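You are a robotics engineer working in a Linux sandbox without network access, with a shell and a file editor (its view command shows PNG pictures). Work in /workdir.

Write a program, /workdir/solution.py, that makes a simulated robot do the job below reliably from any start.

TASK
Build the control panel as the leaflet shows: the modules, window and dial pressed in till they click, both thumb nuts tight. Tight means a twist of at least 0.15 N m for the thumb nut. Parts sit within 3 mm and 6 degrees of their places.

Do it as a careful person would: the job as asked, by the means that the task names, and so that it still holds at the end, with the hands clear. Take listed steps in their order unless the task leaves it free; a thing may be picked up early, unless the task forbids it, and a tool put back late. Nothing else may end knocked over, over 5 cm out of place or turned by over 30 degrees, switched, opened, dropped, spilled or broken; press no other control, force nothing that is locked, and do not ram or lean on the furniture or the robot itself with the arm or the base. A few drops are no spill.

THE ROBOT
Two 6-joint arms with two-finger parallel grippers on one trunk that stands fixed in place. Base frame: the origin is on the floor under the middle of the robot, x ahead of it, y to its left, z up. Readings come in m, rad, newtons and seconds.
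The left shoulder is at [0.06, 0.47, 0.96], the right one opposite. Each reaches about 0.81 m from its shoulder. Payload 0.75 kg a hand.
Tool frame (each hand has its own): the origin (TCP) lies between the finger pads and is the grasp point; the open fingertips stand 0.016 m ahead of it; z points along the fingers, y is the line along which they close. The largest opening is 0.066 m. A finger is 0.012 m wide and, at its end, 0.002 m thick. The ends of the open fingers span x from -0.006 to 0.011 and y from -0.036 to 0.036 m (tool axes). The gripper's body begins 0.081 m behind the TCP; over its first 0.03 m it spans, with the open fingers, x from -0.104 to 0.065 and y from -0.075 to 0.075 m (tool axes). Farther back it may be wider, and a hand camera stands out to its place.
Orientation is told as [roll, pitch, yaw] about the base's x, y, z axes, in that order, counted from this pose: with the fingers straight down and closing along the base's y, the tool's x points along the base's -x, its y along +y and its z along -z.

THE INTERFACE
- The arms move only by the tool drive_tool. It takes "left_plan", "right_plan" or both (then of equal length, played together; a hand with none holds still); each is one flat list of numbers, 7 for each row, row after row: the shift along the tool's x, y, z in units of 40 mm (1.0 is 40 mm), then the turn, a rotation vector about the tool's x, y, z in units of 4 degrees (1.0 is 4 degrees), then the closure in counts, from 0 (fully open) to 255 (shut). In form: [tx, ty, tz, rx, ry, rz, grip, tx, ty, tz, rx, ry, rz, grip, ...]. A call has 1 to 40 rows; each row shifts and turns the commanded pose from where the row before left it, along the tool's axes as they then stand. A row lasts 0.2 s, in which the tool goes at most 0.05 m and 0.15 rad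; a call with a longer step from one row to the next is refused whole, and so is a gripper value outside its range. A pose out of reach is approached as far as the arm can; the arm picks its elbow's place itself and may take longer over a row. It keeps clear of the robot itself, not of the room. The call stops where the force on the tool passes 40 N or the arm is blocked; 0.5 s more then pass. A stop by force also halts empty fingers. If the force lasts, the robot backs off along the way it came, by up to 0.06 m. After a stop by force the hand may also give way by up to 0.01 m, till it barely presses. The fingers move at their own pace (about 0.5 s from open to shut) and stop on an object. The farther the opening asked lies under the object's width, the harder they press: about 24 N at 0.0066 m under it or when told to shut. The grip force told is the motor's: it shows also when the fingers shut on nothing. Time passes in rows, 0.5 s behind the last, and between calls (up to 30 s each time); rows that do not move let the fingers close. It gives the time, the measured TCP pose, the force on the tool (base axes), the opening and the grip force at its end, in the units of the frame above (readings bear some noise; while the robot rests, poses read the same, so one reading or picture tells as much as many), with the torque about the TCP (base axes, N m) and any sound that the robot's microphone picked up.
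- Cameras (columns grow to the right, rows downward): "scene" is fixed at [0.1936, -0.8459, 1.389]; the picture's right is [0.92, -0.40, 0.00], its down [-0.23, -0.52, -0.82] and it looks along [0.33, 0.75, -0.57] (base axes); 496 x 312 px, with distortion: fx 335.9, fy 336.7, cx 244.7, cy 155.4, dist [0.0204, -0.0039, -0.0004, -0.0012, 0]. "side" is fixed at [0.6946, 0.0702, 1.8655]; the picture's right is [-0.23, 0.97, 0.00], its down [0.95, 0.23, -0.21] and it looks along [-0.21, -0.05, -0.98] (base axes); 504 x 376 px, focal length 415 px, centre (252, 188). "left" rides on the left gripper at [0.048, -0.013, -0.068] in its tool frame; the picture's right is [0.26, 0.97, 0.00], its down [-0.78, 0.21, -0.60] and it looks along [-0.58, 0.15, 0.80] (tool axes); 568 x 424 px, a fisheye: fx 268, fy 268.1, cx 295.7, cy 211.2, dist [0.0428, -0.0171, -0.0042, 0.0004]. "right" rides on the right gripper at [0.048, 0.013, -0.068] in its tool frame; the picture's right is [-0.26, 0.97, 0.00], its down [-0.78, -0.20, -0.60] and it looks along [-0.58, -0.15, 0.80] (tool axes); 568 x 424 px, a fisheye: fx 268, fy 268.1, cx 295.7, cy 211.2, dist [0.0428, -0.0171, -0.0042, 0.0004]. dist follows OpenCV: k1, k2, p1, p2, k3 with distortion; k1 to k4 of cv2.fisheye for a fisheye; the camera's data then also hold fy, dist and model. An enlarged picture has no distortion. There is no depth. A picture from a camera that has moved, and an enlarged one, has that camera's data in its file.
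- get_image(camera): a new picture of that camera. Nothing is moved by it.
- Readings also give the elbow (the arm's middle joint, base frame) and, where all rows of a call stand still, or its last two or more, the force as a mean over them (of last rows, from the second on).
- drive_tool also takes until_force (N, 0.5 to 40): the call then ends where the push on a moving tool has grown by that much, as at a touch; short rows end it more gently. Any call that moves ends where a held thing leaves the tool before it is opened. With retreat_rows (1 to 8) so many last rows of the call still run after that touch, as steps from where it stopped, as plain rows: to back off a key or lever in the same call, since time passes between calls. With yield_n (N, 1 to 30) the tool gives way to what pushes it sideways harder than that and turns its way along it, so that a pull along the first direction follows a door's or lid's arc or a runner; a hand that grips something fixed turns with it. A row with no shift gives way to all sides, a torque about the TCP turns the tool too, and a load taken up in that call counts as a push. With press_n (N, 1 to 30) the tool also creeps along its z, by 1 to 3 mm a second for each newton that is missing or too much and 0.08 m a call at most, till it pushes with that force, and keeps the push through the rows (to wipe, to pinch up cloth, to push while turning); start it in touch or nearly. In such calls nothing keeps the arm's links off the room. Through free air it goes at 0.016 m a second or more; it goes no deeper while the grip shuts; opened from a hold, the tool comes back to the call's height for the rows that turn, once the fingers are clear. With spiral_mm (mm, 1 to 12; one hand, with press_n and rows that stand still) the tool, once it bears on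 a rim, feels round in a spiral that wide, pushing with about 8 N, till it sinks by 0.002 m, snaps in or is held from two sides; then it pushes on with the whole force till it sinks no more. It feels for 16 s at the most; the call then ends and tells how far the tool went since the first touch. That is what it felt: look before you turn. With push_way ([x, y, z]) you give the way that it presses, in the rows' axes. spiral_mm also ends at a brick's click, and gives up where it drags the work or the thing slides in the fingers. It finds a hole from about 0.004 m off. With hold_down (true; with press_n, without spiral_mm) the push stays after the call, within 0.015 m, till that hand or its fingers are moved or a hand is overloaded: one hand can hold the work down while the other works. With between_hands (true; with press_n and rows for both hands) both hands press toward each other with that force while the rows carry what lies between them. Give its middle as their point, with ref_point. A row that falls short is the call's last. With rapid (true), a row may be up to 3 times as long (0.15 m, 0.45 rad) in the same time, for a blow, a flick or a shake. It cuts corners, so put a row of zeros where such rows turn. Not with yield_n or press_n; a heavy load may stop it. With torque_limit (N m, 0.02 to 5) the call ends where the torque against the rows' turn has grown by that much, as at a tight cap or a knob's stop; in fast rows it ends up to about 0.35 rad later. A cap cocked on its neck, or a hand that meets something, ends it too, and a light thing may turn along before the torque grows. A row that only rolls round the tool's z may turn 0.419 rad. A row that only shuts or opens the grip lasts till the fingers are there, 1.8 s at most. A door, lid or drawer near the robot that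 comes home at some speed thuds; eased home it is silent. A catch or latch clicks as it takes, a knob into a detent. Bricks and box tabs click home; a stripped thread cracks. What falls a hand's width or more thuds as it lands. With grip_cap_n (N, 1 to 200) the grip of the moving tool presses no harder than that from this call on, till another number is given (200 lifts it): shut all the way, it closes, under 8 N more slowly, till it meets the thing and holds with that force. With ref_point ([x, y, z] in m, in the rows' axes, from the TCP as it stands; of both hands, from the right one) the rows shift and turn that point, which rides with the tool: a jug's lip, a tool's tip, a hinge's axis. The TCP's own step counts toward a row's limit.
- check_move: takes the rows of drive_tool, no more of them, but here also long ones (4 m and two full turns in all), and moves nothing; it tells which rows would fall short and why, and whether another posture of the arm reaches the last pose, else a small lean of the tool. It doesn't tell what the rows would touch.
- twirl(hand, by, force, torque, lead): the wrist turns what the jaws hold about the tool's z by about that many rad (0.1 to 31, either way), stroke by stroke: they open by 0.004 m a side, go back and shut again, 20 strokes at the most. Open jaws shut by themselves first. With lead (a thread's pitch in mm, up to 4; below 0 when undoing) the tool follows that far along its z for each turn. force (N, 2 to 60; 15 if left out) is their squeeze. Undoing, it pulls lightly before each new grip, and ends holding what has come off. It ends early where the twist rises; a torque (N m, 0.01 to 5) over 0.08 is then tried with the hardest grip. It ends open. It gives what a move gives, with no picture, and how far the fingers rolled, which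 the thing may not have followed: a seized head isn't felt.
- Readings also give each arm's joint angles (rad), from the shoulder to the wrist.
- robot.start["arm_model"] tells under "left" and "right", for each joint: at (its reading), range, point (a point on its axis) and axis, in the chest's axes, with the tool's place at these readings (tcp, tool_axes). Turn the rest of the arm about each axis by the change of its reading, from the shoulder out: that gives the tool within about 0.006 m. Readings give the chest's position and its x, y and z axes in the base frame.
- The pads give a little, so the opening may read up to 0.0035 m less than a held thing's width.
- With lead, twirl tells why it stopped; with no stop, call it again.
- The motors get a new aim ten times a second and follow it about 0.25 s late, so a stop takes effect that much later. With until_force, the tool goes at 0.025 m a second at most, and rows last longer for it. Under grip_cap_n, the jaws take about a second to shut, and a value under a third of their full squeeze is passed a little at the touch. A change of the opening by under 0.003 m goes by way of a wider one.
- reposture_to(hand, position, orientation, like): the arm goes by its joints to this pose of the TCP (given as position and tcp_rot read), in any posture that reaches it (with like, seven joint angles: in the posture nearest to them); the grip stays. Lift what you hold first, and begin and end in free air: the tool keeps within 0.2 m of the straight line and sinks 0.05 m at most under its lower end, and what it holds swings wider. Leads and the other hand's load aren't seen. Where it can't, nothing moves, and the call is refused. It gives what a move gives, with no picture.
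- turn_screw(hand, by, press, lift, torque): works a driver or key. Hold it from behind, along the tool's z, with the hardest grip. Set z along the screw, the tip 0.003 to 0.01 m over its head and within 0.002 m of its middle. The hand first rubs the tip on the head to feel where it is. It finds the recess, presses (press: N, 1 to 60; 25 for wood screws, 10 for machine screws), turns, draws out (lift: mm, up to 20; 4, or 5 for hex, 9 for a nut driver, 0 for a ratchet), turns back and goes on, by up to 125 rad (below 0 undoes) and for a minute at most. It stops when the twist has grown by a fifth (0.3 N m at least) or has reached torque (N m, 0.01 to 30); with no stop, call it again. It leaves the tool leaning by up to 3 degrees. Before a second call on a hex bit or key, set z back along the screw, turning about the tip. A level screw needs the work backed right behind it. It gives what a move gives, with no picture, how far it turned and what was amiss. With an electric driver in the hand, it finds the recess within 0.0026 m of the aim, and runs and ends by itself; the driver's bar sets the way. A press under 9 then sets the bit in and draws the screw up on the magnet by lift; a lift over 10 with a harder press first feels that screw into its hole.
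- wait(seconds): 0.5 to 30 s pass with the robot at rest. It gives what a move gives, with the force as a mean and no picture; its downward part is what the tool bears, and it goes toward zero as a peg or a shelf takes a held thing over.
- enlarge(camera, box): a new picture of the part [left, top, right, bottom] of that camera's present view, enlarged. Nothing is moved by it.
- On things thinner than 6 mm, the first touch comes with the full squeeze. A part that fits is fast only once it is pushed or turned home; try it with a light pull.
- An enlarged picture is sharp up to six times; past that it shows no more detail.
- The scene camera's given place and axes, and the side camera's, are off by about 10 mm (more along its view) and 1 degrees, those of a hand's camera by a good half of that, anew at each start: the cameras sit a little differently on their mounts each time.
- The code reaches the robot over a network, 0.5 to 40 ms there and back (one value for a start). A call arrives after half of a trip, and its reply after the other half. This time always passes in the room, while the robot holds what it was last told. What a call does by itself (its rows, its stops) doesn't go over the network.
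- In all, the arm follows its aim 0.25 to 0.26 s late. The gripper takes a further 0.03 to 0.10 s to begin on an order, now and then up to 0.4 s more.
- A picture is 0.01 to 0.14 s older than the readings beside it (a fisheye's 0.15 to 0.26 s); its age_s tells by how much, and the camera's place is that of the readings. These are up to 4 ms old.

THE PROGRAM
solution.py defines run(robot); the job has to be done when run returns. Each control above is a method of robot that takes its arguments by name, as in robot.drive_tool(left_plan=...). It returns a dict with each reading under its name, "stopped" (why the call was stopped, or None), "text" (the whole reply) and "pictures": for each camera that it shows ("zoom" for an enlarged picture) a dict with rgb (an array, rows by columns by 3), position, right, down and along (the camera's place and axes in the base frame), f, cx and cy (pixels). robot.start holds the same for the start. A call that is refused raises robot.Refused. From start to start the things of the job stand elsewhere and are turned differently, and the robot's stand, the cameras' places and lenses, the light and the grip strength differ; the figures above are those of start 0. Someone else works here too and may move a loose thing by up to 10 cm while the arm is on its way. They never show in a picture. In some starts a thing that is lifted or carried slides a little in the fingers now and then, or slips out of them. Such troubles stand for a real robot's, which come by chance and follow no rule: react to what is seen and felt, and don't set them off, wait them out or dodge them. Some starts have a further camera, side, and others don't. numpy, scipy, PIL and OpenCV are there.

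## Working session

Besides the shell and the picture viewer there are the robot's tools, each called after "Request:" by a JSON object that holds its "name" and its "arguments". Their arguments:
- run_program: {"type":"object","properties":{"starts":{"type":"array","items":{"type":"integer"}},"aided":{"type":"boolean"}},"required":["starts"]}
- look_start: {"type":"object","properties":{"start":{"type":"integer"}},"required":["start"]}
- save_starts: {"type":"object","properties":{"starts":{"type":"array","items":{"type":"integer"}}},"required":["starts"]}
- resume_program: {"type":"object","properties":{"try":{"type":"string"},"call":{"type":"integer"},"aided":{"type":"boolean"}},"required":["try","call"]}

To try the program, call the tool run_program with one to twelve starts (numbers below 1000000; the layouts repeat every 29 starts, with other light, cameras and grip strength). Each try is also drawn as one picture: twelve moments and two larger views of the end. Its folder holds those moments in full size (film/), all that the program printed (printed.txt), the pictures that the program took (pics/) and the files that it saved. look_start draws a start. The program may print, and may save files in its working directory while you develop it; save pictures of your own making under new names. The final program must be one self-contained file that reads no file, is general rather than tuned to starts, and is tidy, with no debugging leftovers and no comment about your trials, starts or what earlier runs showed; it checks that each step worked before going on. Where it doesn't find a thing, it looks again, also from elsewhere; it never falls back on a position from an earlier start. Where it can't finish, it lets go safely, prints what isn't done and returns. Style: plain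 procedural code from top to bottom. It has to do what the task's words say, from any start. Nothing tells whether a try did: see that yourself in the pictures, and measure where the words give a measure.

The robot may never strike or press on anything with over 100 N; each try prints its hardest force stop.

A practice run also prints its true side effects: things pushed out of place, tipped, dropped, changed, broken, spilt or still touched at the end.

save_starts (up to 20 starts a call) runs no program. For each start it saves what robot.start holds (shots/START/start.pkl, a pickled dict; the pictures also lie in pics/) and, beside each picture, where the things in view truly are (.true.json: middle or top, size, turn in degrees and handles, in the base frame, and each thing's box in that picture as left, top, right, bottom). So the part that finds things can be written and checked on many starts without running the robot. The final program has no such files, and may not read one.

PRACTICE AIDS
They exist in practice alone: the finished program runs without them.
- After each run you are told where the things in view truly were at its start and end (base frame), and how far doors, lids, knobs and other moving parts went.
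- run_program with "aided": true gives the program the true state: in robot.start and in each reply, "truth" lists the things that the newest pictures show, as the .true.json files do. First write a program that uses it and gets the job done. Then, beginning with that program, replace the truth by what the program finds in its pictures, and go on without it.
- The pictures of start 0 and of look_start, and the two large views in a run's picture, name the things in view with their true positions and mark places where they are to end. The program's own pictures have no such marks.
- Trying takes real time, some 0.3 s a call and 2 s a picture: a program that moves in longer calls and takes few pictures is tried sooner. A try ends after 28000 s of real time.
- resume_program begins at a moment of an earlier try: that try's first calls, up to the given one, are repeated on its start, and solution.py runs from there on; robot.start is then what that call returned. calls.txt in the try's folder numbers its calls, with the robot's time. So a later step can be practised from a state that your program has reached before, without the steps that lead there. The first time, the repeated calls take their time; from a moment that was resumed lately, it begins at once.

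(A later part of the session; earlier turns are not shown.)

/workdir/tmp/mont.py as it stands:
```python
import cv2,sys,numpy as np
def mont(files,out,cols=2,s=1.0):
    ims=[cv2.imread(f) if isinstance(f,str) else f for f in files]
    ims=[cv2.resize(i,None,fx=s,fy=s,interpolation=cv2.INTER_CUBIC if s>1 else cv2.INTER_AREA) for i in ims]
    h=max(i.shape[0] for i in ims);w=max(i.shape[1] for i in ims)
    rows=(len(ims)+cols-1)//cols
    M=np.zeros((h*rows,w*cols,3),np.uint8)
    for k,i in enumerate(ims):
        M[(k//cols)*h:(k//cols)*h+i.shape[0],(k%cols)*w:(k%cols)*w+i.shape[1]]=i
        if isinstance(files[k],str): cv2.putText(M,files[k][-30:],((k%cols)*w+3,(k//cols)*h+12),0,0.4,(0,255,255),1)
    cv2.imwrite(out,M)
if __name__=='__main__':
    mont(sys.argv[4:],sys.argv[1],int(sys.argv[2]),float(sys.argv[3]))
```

```bash
cd /workdir; ls -R runs/003_start0 | head -80; head -c 1800 runs/003_start0/printed.txt; cat runs/003_start0/calls.txt; python3 - <<'E'
import json,glob,pickle,numpy as np
names=set()
for s in range(29):
    th={}
    for f in glob.glob(f'shots/{s}/pics/*.true.json'):
        for t in json.load(open(f))['things']:
            th[(t['name'],tuple(t.get('centre',t.get('top'))))]=t
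    print('==',s, 'side' if glob.glob(f'shots/{s}/pics/*side.png') else 'NOSIDE', len(th))
    print('   ','; '.join(f"{t['name'].split()[0][:4]} {t['centre'][0]:.2f},{t['centre'][1]:.2f},z{t['foot_top_z'][0]:.3f} y{t['yaw']:.0f}"+(f" T{t['tilt']}" if t['tilt'] else '') for t in th.values() if t['tilt'] or t['name'] in('panel housing','circuit board','fascia')))
    names|={t['name'] for t in th.values()}
print(names)
E
```

```text
runs/003_start0:
calls.txt
film
film.png
pics
printed.txt
solution.py

runs/003_start0/film:
00_0s.png
01_0s.png
02_0s.png
03_0s.png
04_0s.png
05_0s.png
06_0s.png
07_0s.png
08_0s.png
09_0s.png
10_0s.png
11_0s.png

runs/003_start0/pics:
000_left.json
000_left.png
000_right.json
000_right.png
000_scene.json
000_scene.png
000_side.json
000_side.png
001_zoom.json
001_zoom.png
002_zoom.json
002_zoom.png
003_zoom.json
003_zoom.png
004_zoom.json
004_zoom.png
005_zoom.json
005_zoom.png
006_zoom.json
006_zoom.png
007_zoom.json
007_zoom.png
008_zoom.json
008_zoom.png
009_zoom.json
009_zoom.png
010_zoom.json
010_zoom.png
011_zoom.json
011_zoom.png
{'stopped': None, 'text': '1.85 times; it has an f, cx and cy of its own', '1.85 times; it has an f, cx and cy of its own': '', 'truth': [{'name': 'panel housing', 'centre': [0.563, -0.037, 0.771], 'size': [0.306, 0.102, 0.045], 'yaw': -90.0, 'tilt': 0, 'foot_top_z': [0.749, 0.794]}, {'name': 'circuit board', 'centre': [0.428, -0.032, 0.767], 'size': [0.296, 0.092, 0.019], 'yaw': -90.0, 'tilt': 0, 'foot_top_z': [0.758, 0.777]}, {'name': 'grey push button', 'centre': [0.626, 0.17, 0.764], 'size': [0.014, 0.014, 0.03], 'yaw': -28.0, 'tilt': 0, 'foot_top_z': [0.749, 0.779]}, {'name': 'grey push button', 'centre': [0.544, 0.382, 0.764], 'size': [0.014, 0.014, 0.03], 'yaw': 131.0, 'tilt': 0, 'foot_top_z': [0.749, 0.779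]}, {'name': 'grey push button', 'centre': [0.455, 0.277, 0.764], 'size': [0.014, 0.014, 0.03], 'yaw': 24.0, 'tilt': 0, 'foot_top_z': [0.749, 0.779]}, {'name': 'grey push button', 'centre': [0.357, -0.049, 0.764], 'size': [0.014, 0.014, 0.03], 'yaw': 39.0, 'tilt': 0, 'foot_top_z': [0.749, 0.779]}, {'name': 'green push button', 'centre': [0.662, 0.247, 0.764], 'size': [0.014, 0.014, 0.03], 'yaw': -108.0, 'tilt': 0, 'foot_top_z': [0.749, 0.779]}, {'name': 'red push button', 'centre': [0.516, 0.326, 0.764], 'size': [0.014, 0.014, 0.03], 'yaw': -27.0, 'tilt': 0, 'foot_top_z': [0.749, 0.779]}, {'name': 'light ring', 'centre': [0.507, 0.437, 0.745], 'size': [0.04, 0.04, 0.01], 'yaw': -107.0, 'tilt': 0, 'foot_top_z': [0.74, 0.75]}, {'name': 'fascia', 'centre': [0.529, -0.285, 0.764], 'size': [0.306, 0.102, 0.013], 'yaw': 0.0, 'tilt': 0, 'foot_top_z': [0.758, 0.771]}, {'name': 'display module', 'centre': [0.373, 0.17, 0.758], 'size': [0.08, 0.03, 0.018], 'yaw': -44.0, 'tilt': 0, 'foot_top_z': [0.749, 0.767]}, {'name': 'selector switch', 'centre': [0.516, 0.201, 0.767],1 0.0 s enlarge
2 0.0 s enlarge
3 0.1 s enlarge
4 0.1 s enlarge
5 0.1 s enlarge
6 0.1 s enlarge
7 0.1 s enlarge
8 0.1 s enlarge
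9 0.1 s enlarge
10 0.1 s enlarge
11 0.1 s enlarge
== 0 side 16
    pane 0.56,-0.04,z0.749 y-90; circ 0.43,-0.03,z0.758 y-90; fasc 0.53,-0.28,z0.758 y0; codi 0.55,0.43,z0.740 y-11 T90
== 1 side 16
    pane 0.58,-0.00,z0.749 y89; circ 0.42,-0.03,z0.758 y-90; fasc 0.59,-0.36,z0.749 y-90
== 2 side 16
    pane 0.56,-0.04,z0.749 y-90; circ 0.43,0.00,z0.758 y83; fasc 0.63,-0.39,z0.749 y49 T6
== 3 side 16
    pane 0.53,0.20,z0.749 y-90; circ 0.39,0.21,z0.758 y-90; fasc 0.49,-0.05,z0.758 y0
== 4 side 16
    pane 0.57,-0.03,z0.749 y-92; circ 0.44,-0.02,z0.758 y-92; fasc 0.67,-0.37,z0.749 y167 T5
== 5 side 16
    pane 0.50,-0.03,z0.749 y-92; circ 0.39,-0.03,z0.758 y86; fasc 0.46,-0.28,z0.758 y-2
== 6 side 16
    pane 0.50,-0.05,z0.749 y-91; circ 0.36,-0.04,z0.758 y-91; fasc 0.42,-0.31,z0.749 y-1 T5
== 7 side 16
    pane 0.54,-0.02,z0.749 y-88; circ 0.41,-0.02,z0.758 y-88; fasc 0.51,-0.27,z0.758 y2; disp 0.44,0.44,z0.740 y87 T10
== 8 side 16
    pane 0.56,-0.04,z0.749 y-90; circ 0.44,-0.01,z0.758 y-89; fasc 0.52,-0.28,z0.758 y0
== 9 side 16
    pane 0.51,-0.04,z0.749 y-90; circ 0.36,-0.09,z0.758 y83; fasc 0.61,-0.32,z0.749 y-169 T5; sele 0.52,0.44,z0.740 y60 T21
== 10 side 16
    pane 0.56,-0.04,z0.749 y-90; circ 0.42,-0.03,z0.758 y-90; ligh 0.47,0.43,z0.739 y174 T18; fasc 0.52,-0.28,z0.758 y0; buzz 0.41,0.43,z0.739 y0 T90
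== 11 side 16
    pane 0.54,-0.01,z0.749 y-93; circ 0.40,0.00,z0.758 y-93; fasc 0.49,-0.26,z0.758 y-3; disp 0.55,0.45,z0.740 y-48 T11
== 12 side 16
    pane 0.54,-0.18,z0.749 y-86; circ 0.40,-0.18,z0.758 y-86; fasc 0.66,-0.57,z0.744 y101 T3
== 13 side 16
    pane 0.51,-0.11,z0.749 y-89; circ 0.37,-0.10,z0.758 y-89; fasc 0.47,-0.35,z0.758 y1
== 14 side 16
    pane 0.58,-0.03,z0.749 y-91; circ 0.45,-0.02,z0.758 y-91; fasc 0.62,-0.39,z0.746 y94 T2
== 15 side 16
    pane 0.51,-0.09,z0.749 y-90; circ 0.37,-0.08,z0.758 y-90; fasc 0.47,-0.33,z0.758 y0
== 16 side 16
    pane 0.53,-0.01,z0.749 y-93; circ 0.37,-0.07,z0.749 y-93 T3; fasc 0.63,-0.35,z0.749 y-28 T3
== 17 side 16
    pane 0.51,-0.18,z0.749 y-90; circ 0.35,-0.18,z0.758 y95; fasc 0.63,-0.54,z0.749 y-119
== 18 side 16
    pane 0.52,-0.02,z0.749 y-88; circ 0.38,-0.02,z0.758 y-88; fasc 0.60,-0.41,z0.748 y94 T6
== 19 side 16
    pane 0.56,-0.04,z0.749 y-90; circ 0.42,-0.03,z0.758 y-90; fasc 0.49,-0.28,z0.758 y10
== 20 side 16
    pane 0.56,-0.04,z0.749 y-90; circ 0.40,-0.10,z0.749 y101 T3; fasc 0.65,-0.43,z0.744 y-76 T3; sele 0.54,0.43,z0.740 y-84 T22
== 21 side 16
    pane 0.51,-0.07,z0.749 y-84; circ 0.32,-0.04,z0.758 y80; fasc 0.45,-0.30,z0.758 y0
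== 22 side 16
    pane 0.50,-0.13,z0.749 y-89; circ 0.36,-0.13,z0.758 y-89; fasc 0.47,-0.38,z0.758 y1
== 23 side 16
    pane 0.57,-0.04,z0.749 y-91; circ 0.43,-0.04,z0.758 y-91; fasc 0.53,-0.29,z0.758 y-1; sele 0.62,0.41,z0.740 y147 T28
== 24 side 16
    pane 0.56,-0.04,z0.749 y-90; circ 0.42,-0.03,z0.758 y-90; fasc 0.52,-0.28,z0.758 y0
== 25 side 16
    pane 0.54,0.02,z0.749 y-86; circ 0.41,0.01,z0.758 y-86; fasc 0.70,-0.33,z0.749 y-136 T6; rela 0.40,0.48,z0.740 y-1 T90
== 26 side 16
    pane 0.48,-0.07,z0.749 y-91; circ 0.35,-0.06,z0.758 y-91; fasc 0.54,-0.47,z0.745 y86 T3
== 27 side 16
    pane 0.52,-0.02,z0.749 y-90; circ 0.39,-0.01,z0.758 y-90; fasc 0.49,-0.27,z0.758 y0; rela 0.39,0.44,z0.740 y134 T36
== 28 side 16
    pane 0.56,0.18,z0.749 y-89; circ 0.43,0.18,z0.758 y-89; fasc 0.53,-0.07,z0.758 y1
{'display module', 'coding plug', 'grey push button', 'relay', 'light ring', 'fascia', 'buzzer', 'panel housing', 'circuit board', 'selector switch', 'red push button', 'green push button'}
```

```bash
cd /workdir; cat runs/003_start0/pics/00[127]_zoom.json; python3 - <<'E'
import cv2,sys
sys.path.insert(0,'tmp')
from mont import mont
ims=[cv2.imread(f'runs/003_start0/pics/{i:03d}_zoom.png') for i in range(1,12)]
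print([i.shape for i in ims])
mont([cv2.rotate(ims[i],cv2.ROTATE_180) for i in (2,1,4,3)],'tmp/a.png',2,2.0)
mont([ims[i] for i in (5,6,7,8,9,10)],'tmp/b.png',3,1.5)
E
```

```text
{"position": [0.2314, -0.0627, 1.1212], "right": [0.2493, 0.9683, -0.0193], "down": [0.7827, -0.1896, 0.5928], "along": [0.5704, -0.1628, -0.8051], "f": 494.5, "cx": 81.7, "cy": -48.2, "age_s": 0.189}{"position": [0.2314, -0.0627, 1.1212], "right": [0.2493, 0.9683, -0.0193], "down": [0.7827, -0.1896, 0.5928], "along": [0.5704, -0.1628, -0.8051], "f": 1095.3, "cx": 181.2, "cy": -541.9, "age_s": 0.165}{"position": [0.6946, 0.0702, 1.8655], "right": [-0.232, 0.9727, 0.0], "down": [0.9504, 0.2267, -0.2129], "along": [-0.2071, -0.0494, -0.9771], "f": 1299.5, "cx": 775.3, "cy": 150.4, "age_s": 0.057}[(568, 568, 3), (568, 568, 3), (568, 568, 3), (568, 568, 3), (568, 568, 3), (568, 568, 3), (376, 504, 3), (376, 504, 3), (376, 504, 3), (376, 504, 3), (312, 496, 3)]
```

View /workdir/tmp/a.png

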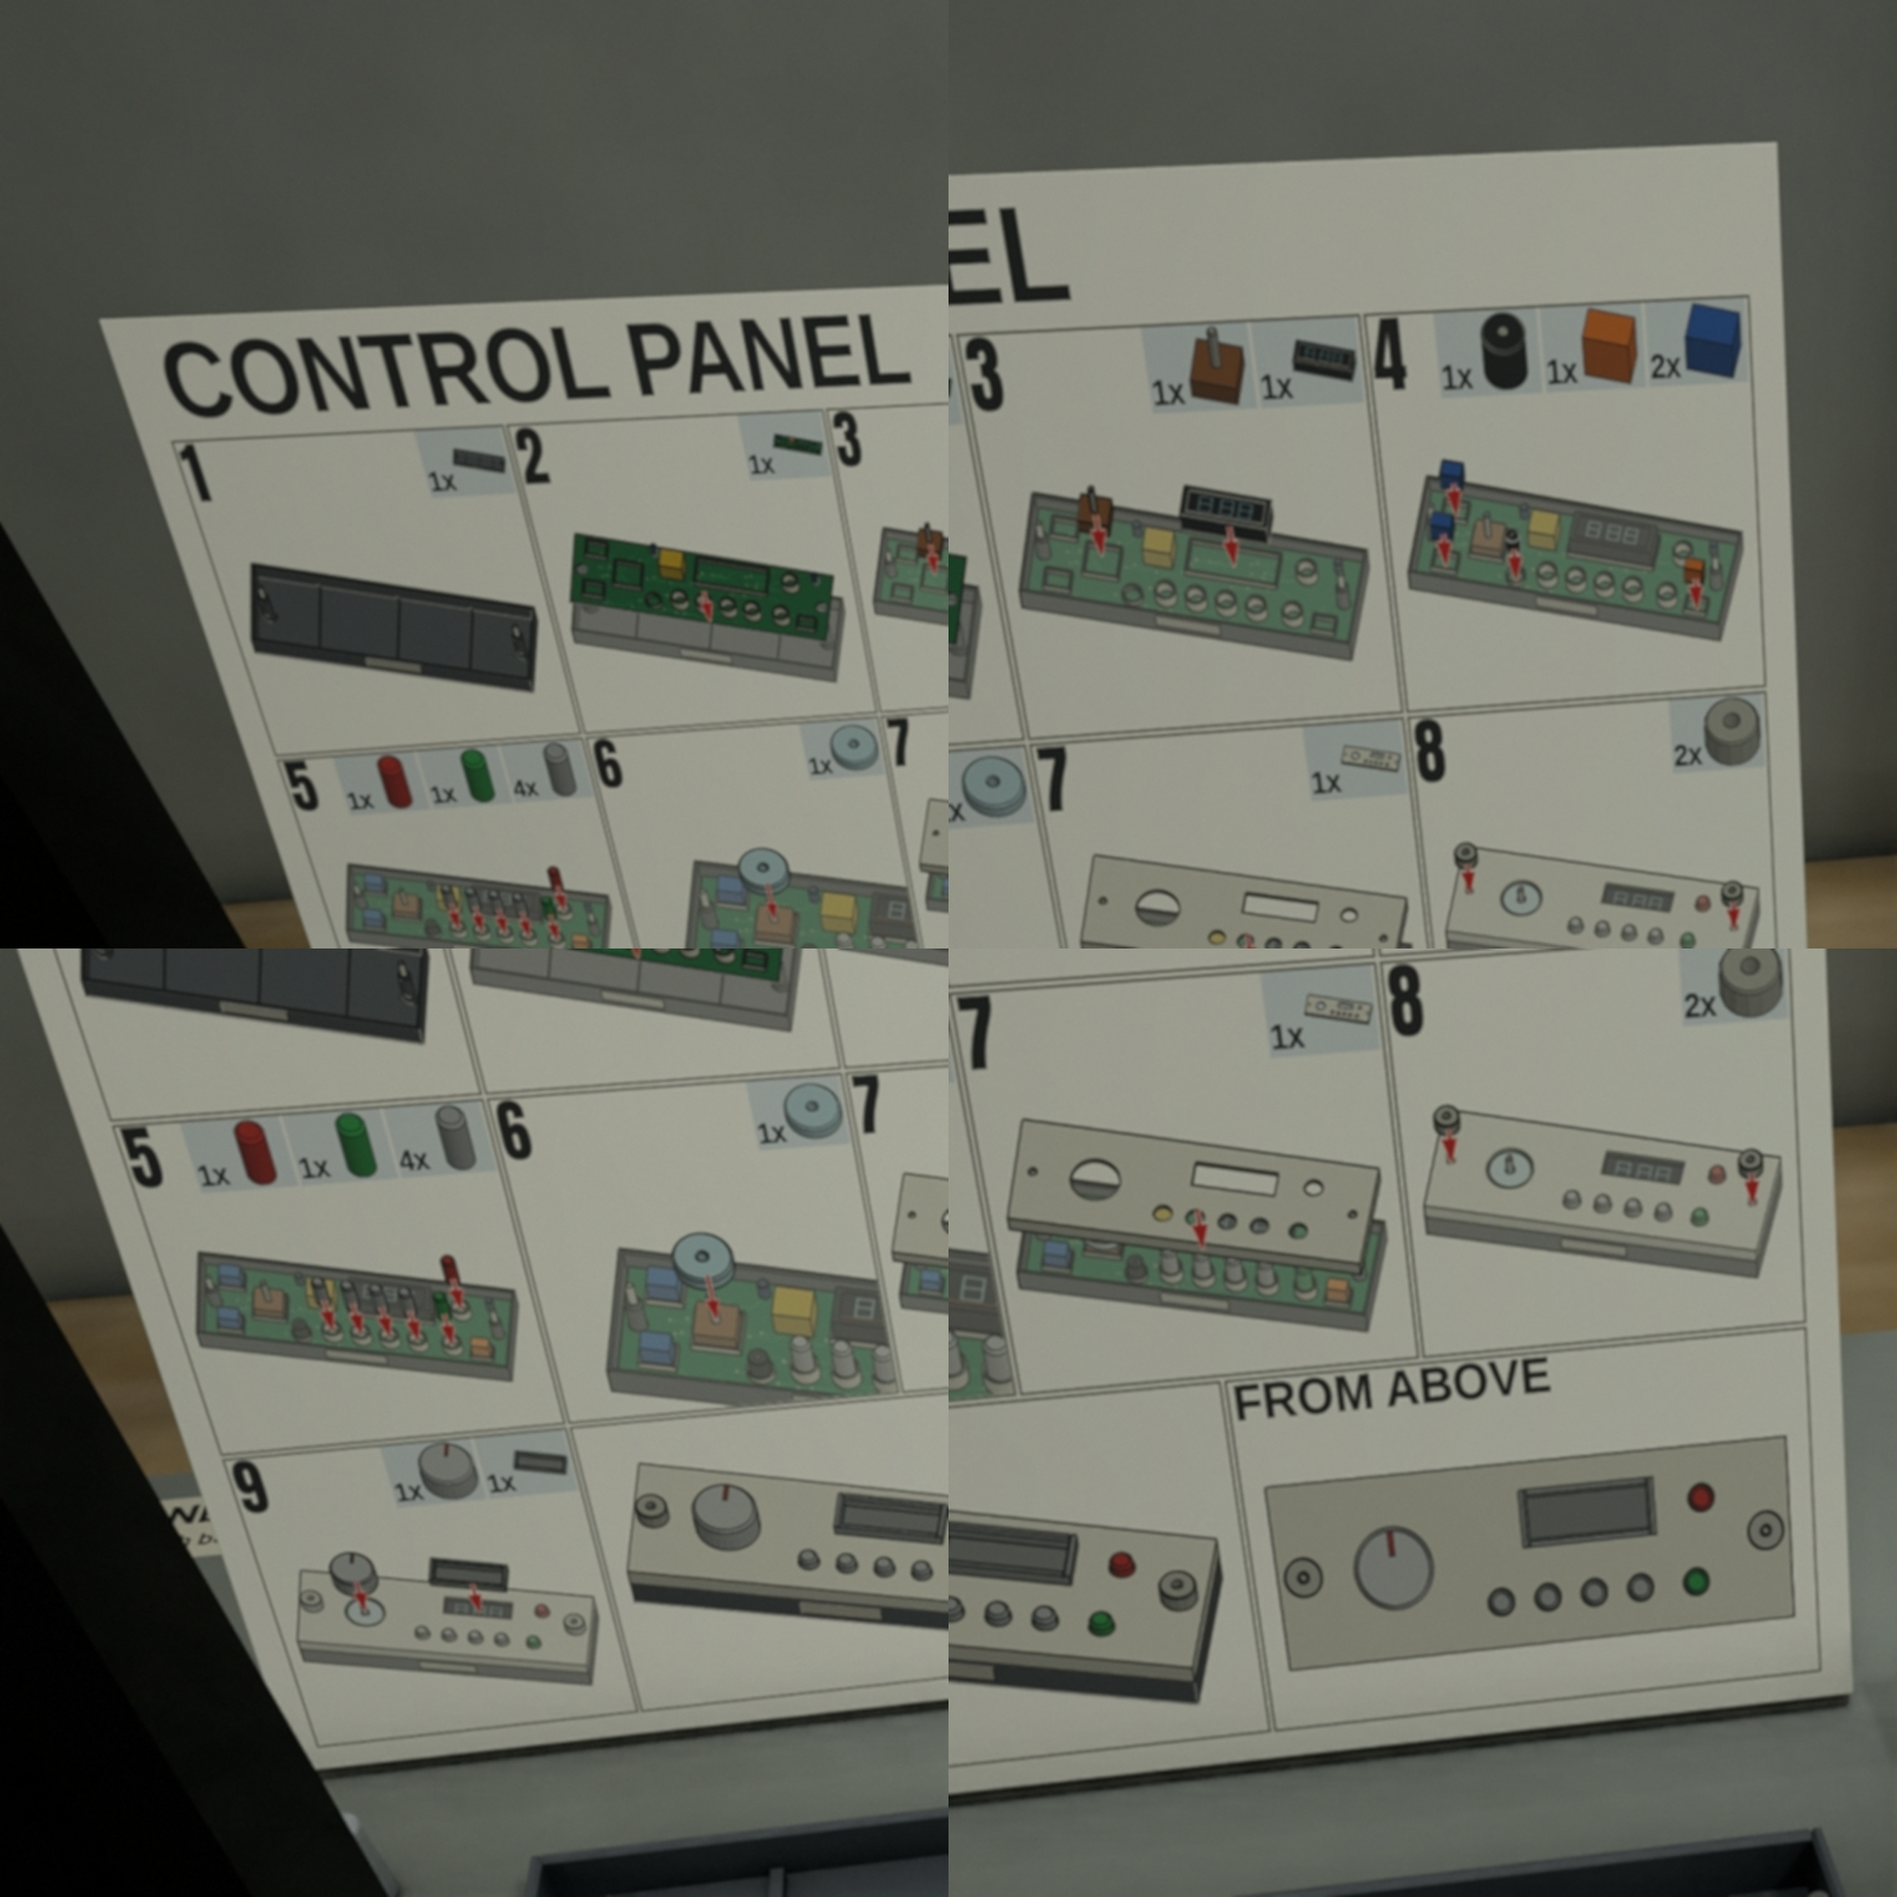

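View /workdir/tmp/b.png

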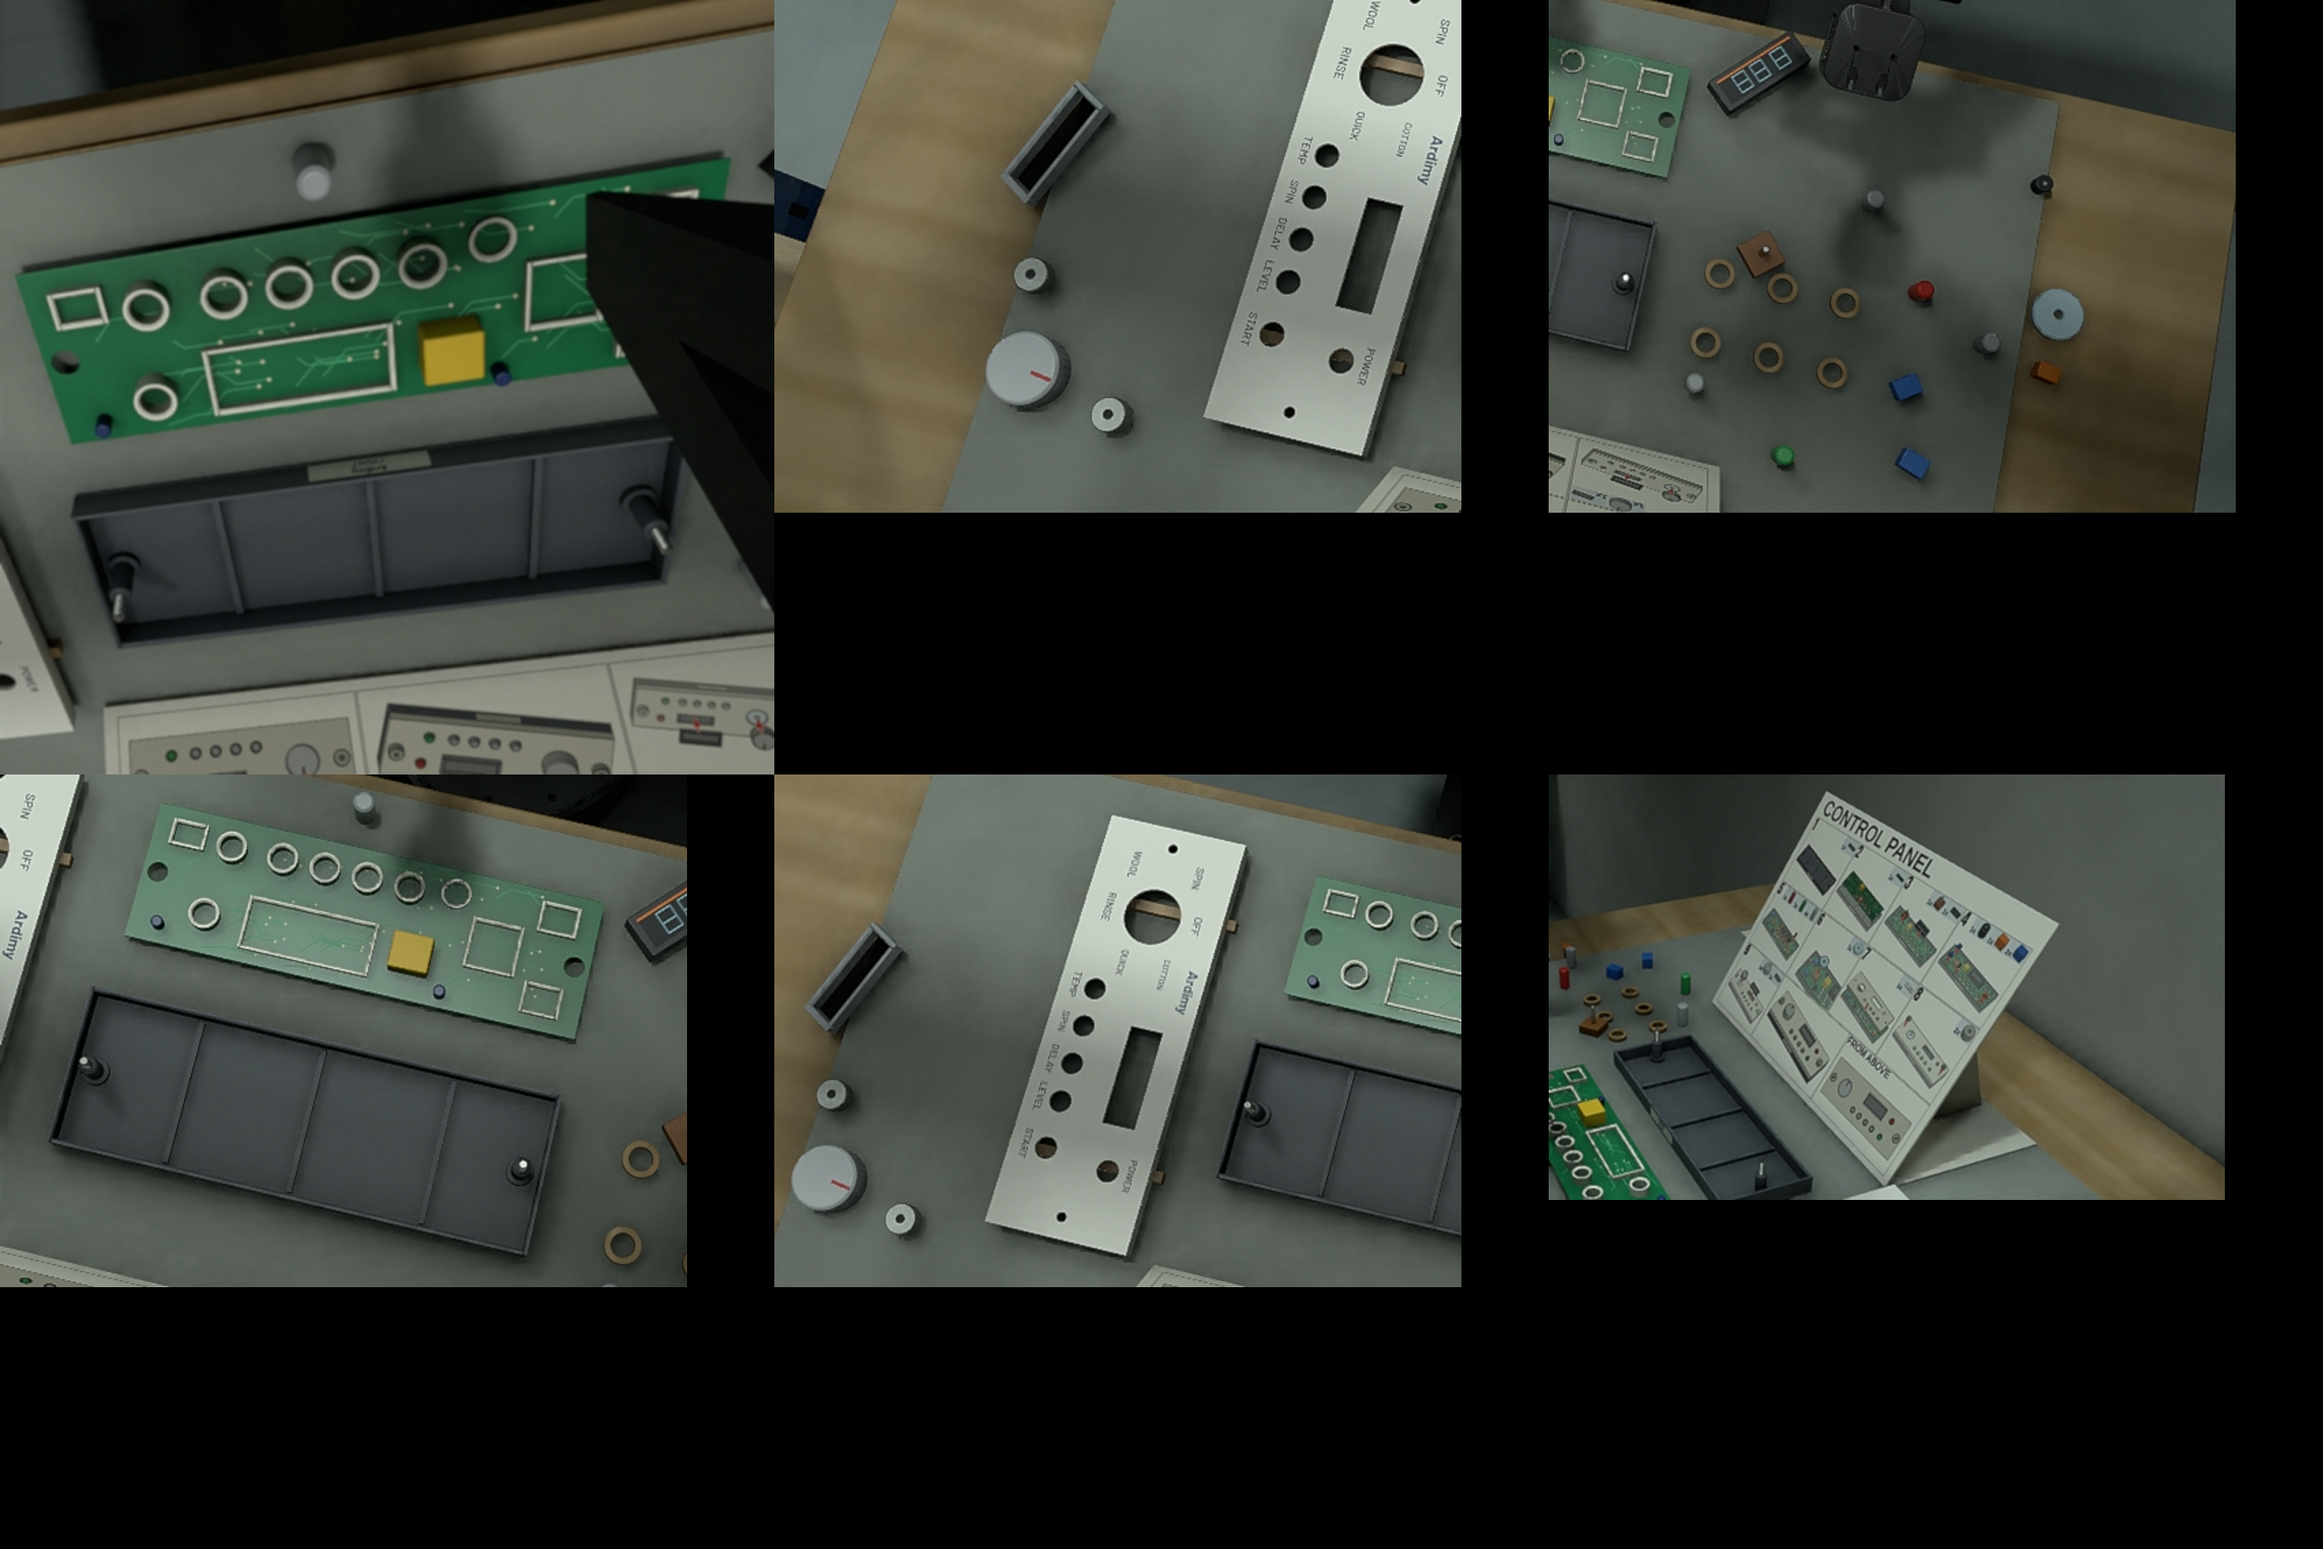

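```bash
cd /workdir; cat > solution.py <<'E'
import numpy as np, time, os, pickle
def run(robot):
    print(os.getcwd(), os.listdir('.'))
    def show(tag,r,t0):
        print(tag, 'wall %.2f'%(time.time()-t0), r['time'], r['right_position'], r['right_tcp_rot'], r['right_ft_force'], r['right_finger_gap'], r['stopped'], list(r.get('pictures',{})))
    t0=time.time(); r=robot.drive_tool(right_plan=[0,0,0,0,0,0,0]); show('still',r,t0); print(r['text']); print(r.keys())
    for name,row,n in [('x',[-.5,0,0,0,0,0,0],5),('still',[0]*7,1),('z',[0,0,.5,0,0,0,0],5),('still',[0]*7,1),('still',[0]*7,10),('y',[0,.5,0,0,0,0,0],2)]+[('y-1',[0,-.025,0,0,0,0,0],1)]*10+[('x-1',[.025,0,0,0,0,0,0],1)]*10+[('z+1',[0,0,-.025,0,0,0,0],1)]*14+[('z-1',[0,0,.025,0,0,0,0],1)]*14+[('rz',[0,0,0,0,0,.1,0],1)]*6+[('g',[0,0,0,0,0,0,g],1) for g in (50,100,150,200,230,255,0)]:
        t0=time.time(); r=robot.drive_tool(right_plan=row*n); show(name,r,t0)
    t0=time.time(); r=robot.wait(seconds=10); show('wait',r,t0)
    t0=time.time(); r=robot.get_image(camera='right'); print(time.time()-t0, r['text'], r.keys())
    t0=time.time(); r=robot.enlarge(camera='right',box=[150,50,450,350]); print(time.time()-t0, r['text'])
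    t0=time.time(); r=robot.enlarge(camera='right',box=[0,0,568,424]); print(time.time()-t0, r['text'])
    t0=time.time(); r=robot.enlarge(camera='side',box=[300,335,375,376]); print(time.time()-t0, r['text'])
    t0=time.time(); r=robot.get_image(camera='scene'); print(time.time()-t0, r['text'])
    t0=time.time(); r=robot.check_move(right_plan=[-15,0,0,0,0,0,0]); print(time.time()-t0, r['text'])
    t0=time.time(); a=np.random.rand(500,500); c=time.process_time()
    for i in range(20): np.sin(a)@a
    print('cpu',time.time()-t0,time.process_time()-c)
E
```

```text
(no output)
```

Request:
{"name": "run_program", "arguments": {"starts": [0]}}

```text
start 0: the program ran to its end; ended at 64 s after 75 calls; force stops 0; side effects: none; picture: runs/004_start0/film.png
truly, at the start (base frame, m): panel housing middle [0.563, -0.037, 0.771], turned -90.0 degrees; circuit board middle [0.428, -0.032, 0.767], turned -90.0 degrees; grey push button middle [0.626, 0.17, 0.764], turned -28.0 degrees; grey push button middle [0.544, 0.382, 0.764], turned 131.0 degrees; grey push button middle [0.455, 0.277, 0.764], turned 24.0 degrees; grey push button middle [0.357, -0.049, 0.764], turned 39.0 degrees; green push button middle [0.662, 0.247, 0.764], turned -108.0 degrees; red push button middle [0.516, 0.326, 0.764], turned -27.0 degrees; light ring middle [0.507, 0.437, 0.745], turned -107.0 degrees; fascia middle [0.529, -0.285, 0.764], turned 0.0 degrees; display module middle [0.373, 0.17, 0.758], turned -44.0 degrees; selector switch middle [0.516, 0.201, 0.767], turned -139.0 degrees; relay middle [0.59, 0.329, 0.757], turned -56.0 degrees; relay middle [0.645, 0.345, 0.757], turned 70.0 degrees; coding plug middle [0.554, 0.434, 0.749], turned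 -11.0 degrees; buzzer middle [0.41, 0.406, 0.756], turned 9.0 degrees
truly, at the end (base frame, m): panel housing middle [0.563, -0.037, 0.771], turned -90.0 degrees; circuit board middle [0.428, -0.032, 0.767], turned -90.0 degrees; grey push button middle [0.626, 0.17, 0.764], turned -28.0 degrees; grey push button middle [0.544, 0.382, 0.764], turned 131.0 degrees; grey push button middle [0.455, 0.277, 0.764], turned 24.0 degrees; grey push button middle [0.357, -0.049, 0.764], turned 39.0 degrees; green push button middle [0.662, 0.247, 0.764], turned -108.0 degrees; red push button middle [0.516, 0.326, 0.764], turned -27.0 degrees; light ring middle [0.507, 0.437, 0.745], turned -107.0 degrees; fascia middle [0.529, -0.285, 0.764], turned 0.0 degrees; display module middle [0.373, 0.17, 0.758], turned -44.0 degrees; selector switch middle [0.516, 0.201, 0.767], turned -139.0 degrees; relay middle [0.59, 0.329, 0.757], turned -56.0 degrees; relay middle [0.645, 0.345, 0.757], turned 70.0 degrees; coding plug middle [0.554, 0.434, 0.749], turned -11.0 degrees; buzzer middle [0.41, 0.406, 0.756], turned 9.0 degrees
7] 0.0657 None []
z-1 wall 0.57 39.5 [0.3692, -0.0464, 0.9507] [-0.021, 0.017, 0.007] [9.6, 11.1, 2.5] 0.0657 None []
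z-1 wall 0.34 40.2 [0.3687, -0.0468, 0.9492] [-0.024, 0.019, 0.007] [9.6, 11.9, 0.8] 0.0657 None []
z-1 wall 0.44 40.9 [0.3688, -0.0466, 0.9488] [-0.023, 0.019, 0.007] [9.6, 11.2, 1.7] 0.0657 None []
z-1 wall 0.47 41.6 [0.3688, -0.0465, 0.9488] [-0.023, 0.018, 0.007] [7.8, 9.6, 1.4] 0.0657 None []
z-1 wall 0.47 42.4 [0.3692, -0.0463, 0.9485] [-0.021, 0.017, 0.007] [8.5, 10.0, 2.1] 0.0657 None []
z-1 wall 0.35 43.1 [0.3687, -0.0466, 0.947] [-0.021, 0.017, 0.007] [7.5, 10.5, 1.2] 0.0657 None []
rz wall 0.47 43.8 [0.369, -0.0463, 0.9455] [-0.019, 0.018, 0.0] [9.3, 11.7, 1.6] 0.0657 None []
rz wall 0.45 44.5 [0.3683, -0.0475, 0.9454] [-0.026, 0.019, -0.007] [3.1, 4.0, -0.9] 0.0657 None []
rz wall 0.72 45.2 [0.3683, -0.0475, 0.9455] [-0.026, 0.019, -0.014] [0.3, 0.8, -1.8] 0.0657 None []
rz wall 0.40 45.9 [0.3683, -0.0475, 0.9456] [-0.026, 0.019, -0.019] [0.8, 0.2, -2.2] 0.0657 None []
rz wall 0.31 46.6 [0.3683, -0.0475, 0.9457] [-0.026, 0.019, -0.025] [1.0, 0.2, -1.2] 0.0657 None []
rz wall 0.33 47.4 [0.3683, -0.0474, 0.9458] [-0.026, 0.019, -0.033] [1.7, 1.1, -1.4] 0.0657 None []
g wall 0.40 48.3 [0.3682, -0.0473, 0.946] [-0.026, 0.019, -0.035] [3.2, 2.2, -1.1] 0.0531 None []
g wall 0.52 49.2 [0.3681, -0.0473, 0.9461] [-0.026, 0.017, -0.035] [2.1, 2.0, -0.9] 0.0401 None []
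g wall 0.55 49.9 [0.3681, -0.0472, 0.9462] [-0.026, 0.017, -0.035] [2.1, 2.7, -0.9] 0.027 None []
g wall 0.66 50.6 [0.3681, -0.0471, 0.9462] [-0.025, 0.017, -0.035] [3.8, 5.1, 1.8] 0.0139 None []
g wall 0.38 51.3 [0.3681, -0.0471, 0.9463] [-0.025, 0.017, -0.035] [3.5, 3.5, 0.4] 0.0061 None []
g wall 0.36 52.2 [0.3681, -0.0468, 0.946] [-0.023, 0.015, -0.035] [9.2, 12.0, 2.2] 0.0001 None []
g wall 0.55 53.3 [0.3674, -0.0483, 0.9458] [-0.031, 0.021, -0.035] [-2.6, -4.4, -2.6] 0.0656 None []
wait wall 5.17 63.8 [0.3676, -0.0474, 0.9475] [-0.028, 0.018, -0.035] [2.0, 1.5, -1.5] 0.0656 None []
1.2462992668151855 taken dict_keys(['stopped', 'text', 'taken', 'pictures'])
0.9203157424926758 1.49 times; it has an f, cx and cy of its own
0.76796555519104 0.49 times; it has an f, cx and cy of its own
0.3587334156036377 6.72 times; it has an f, cx and cy of its own
0.40656518936157227 taken
0.15727567672729492 right hand would fall short: row 1 (row 1: the arm is stretched; short by 0.521 m and 0.0 rad; no clear posture reaches the last pose from here)
cpu 0.15332889556884766 0.12523423
```

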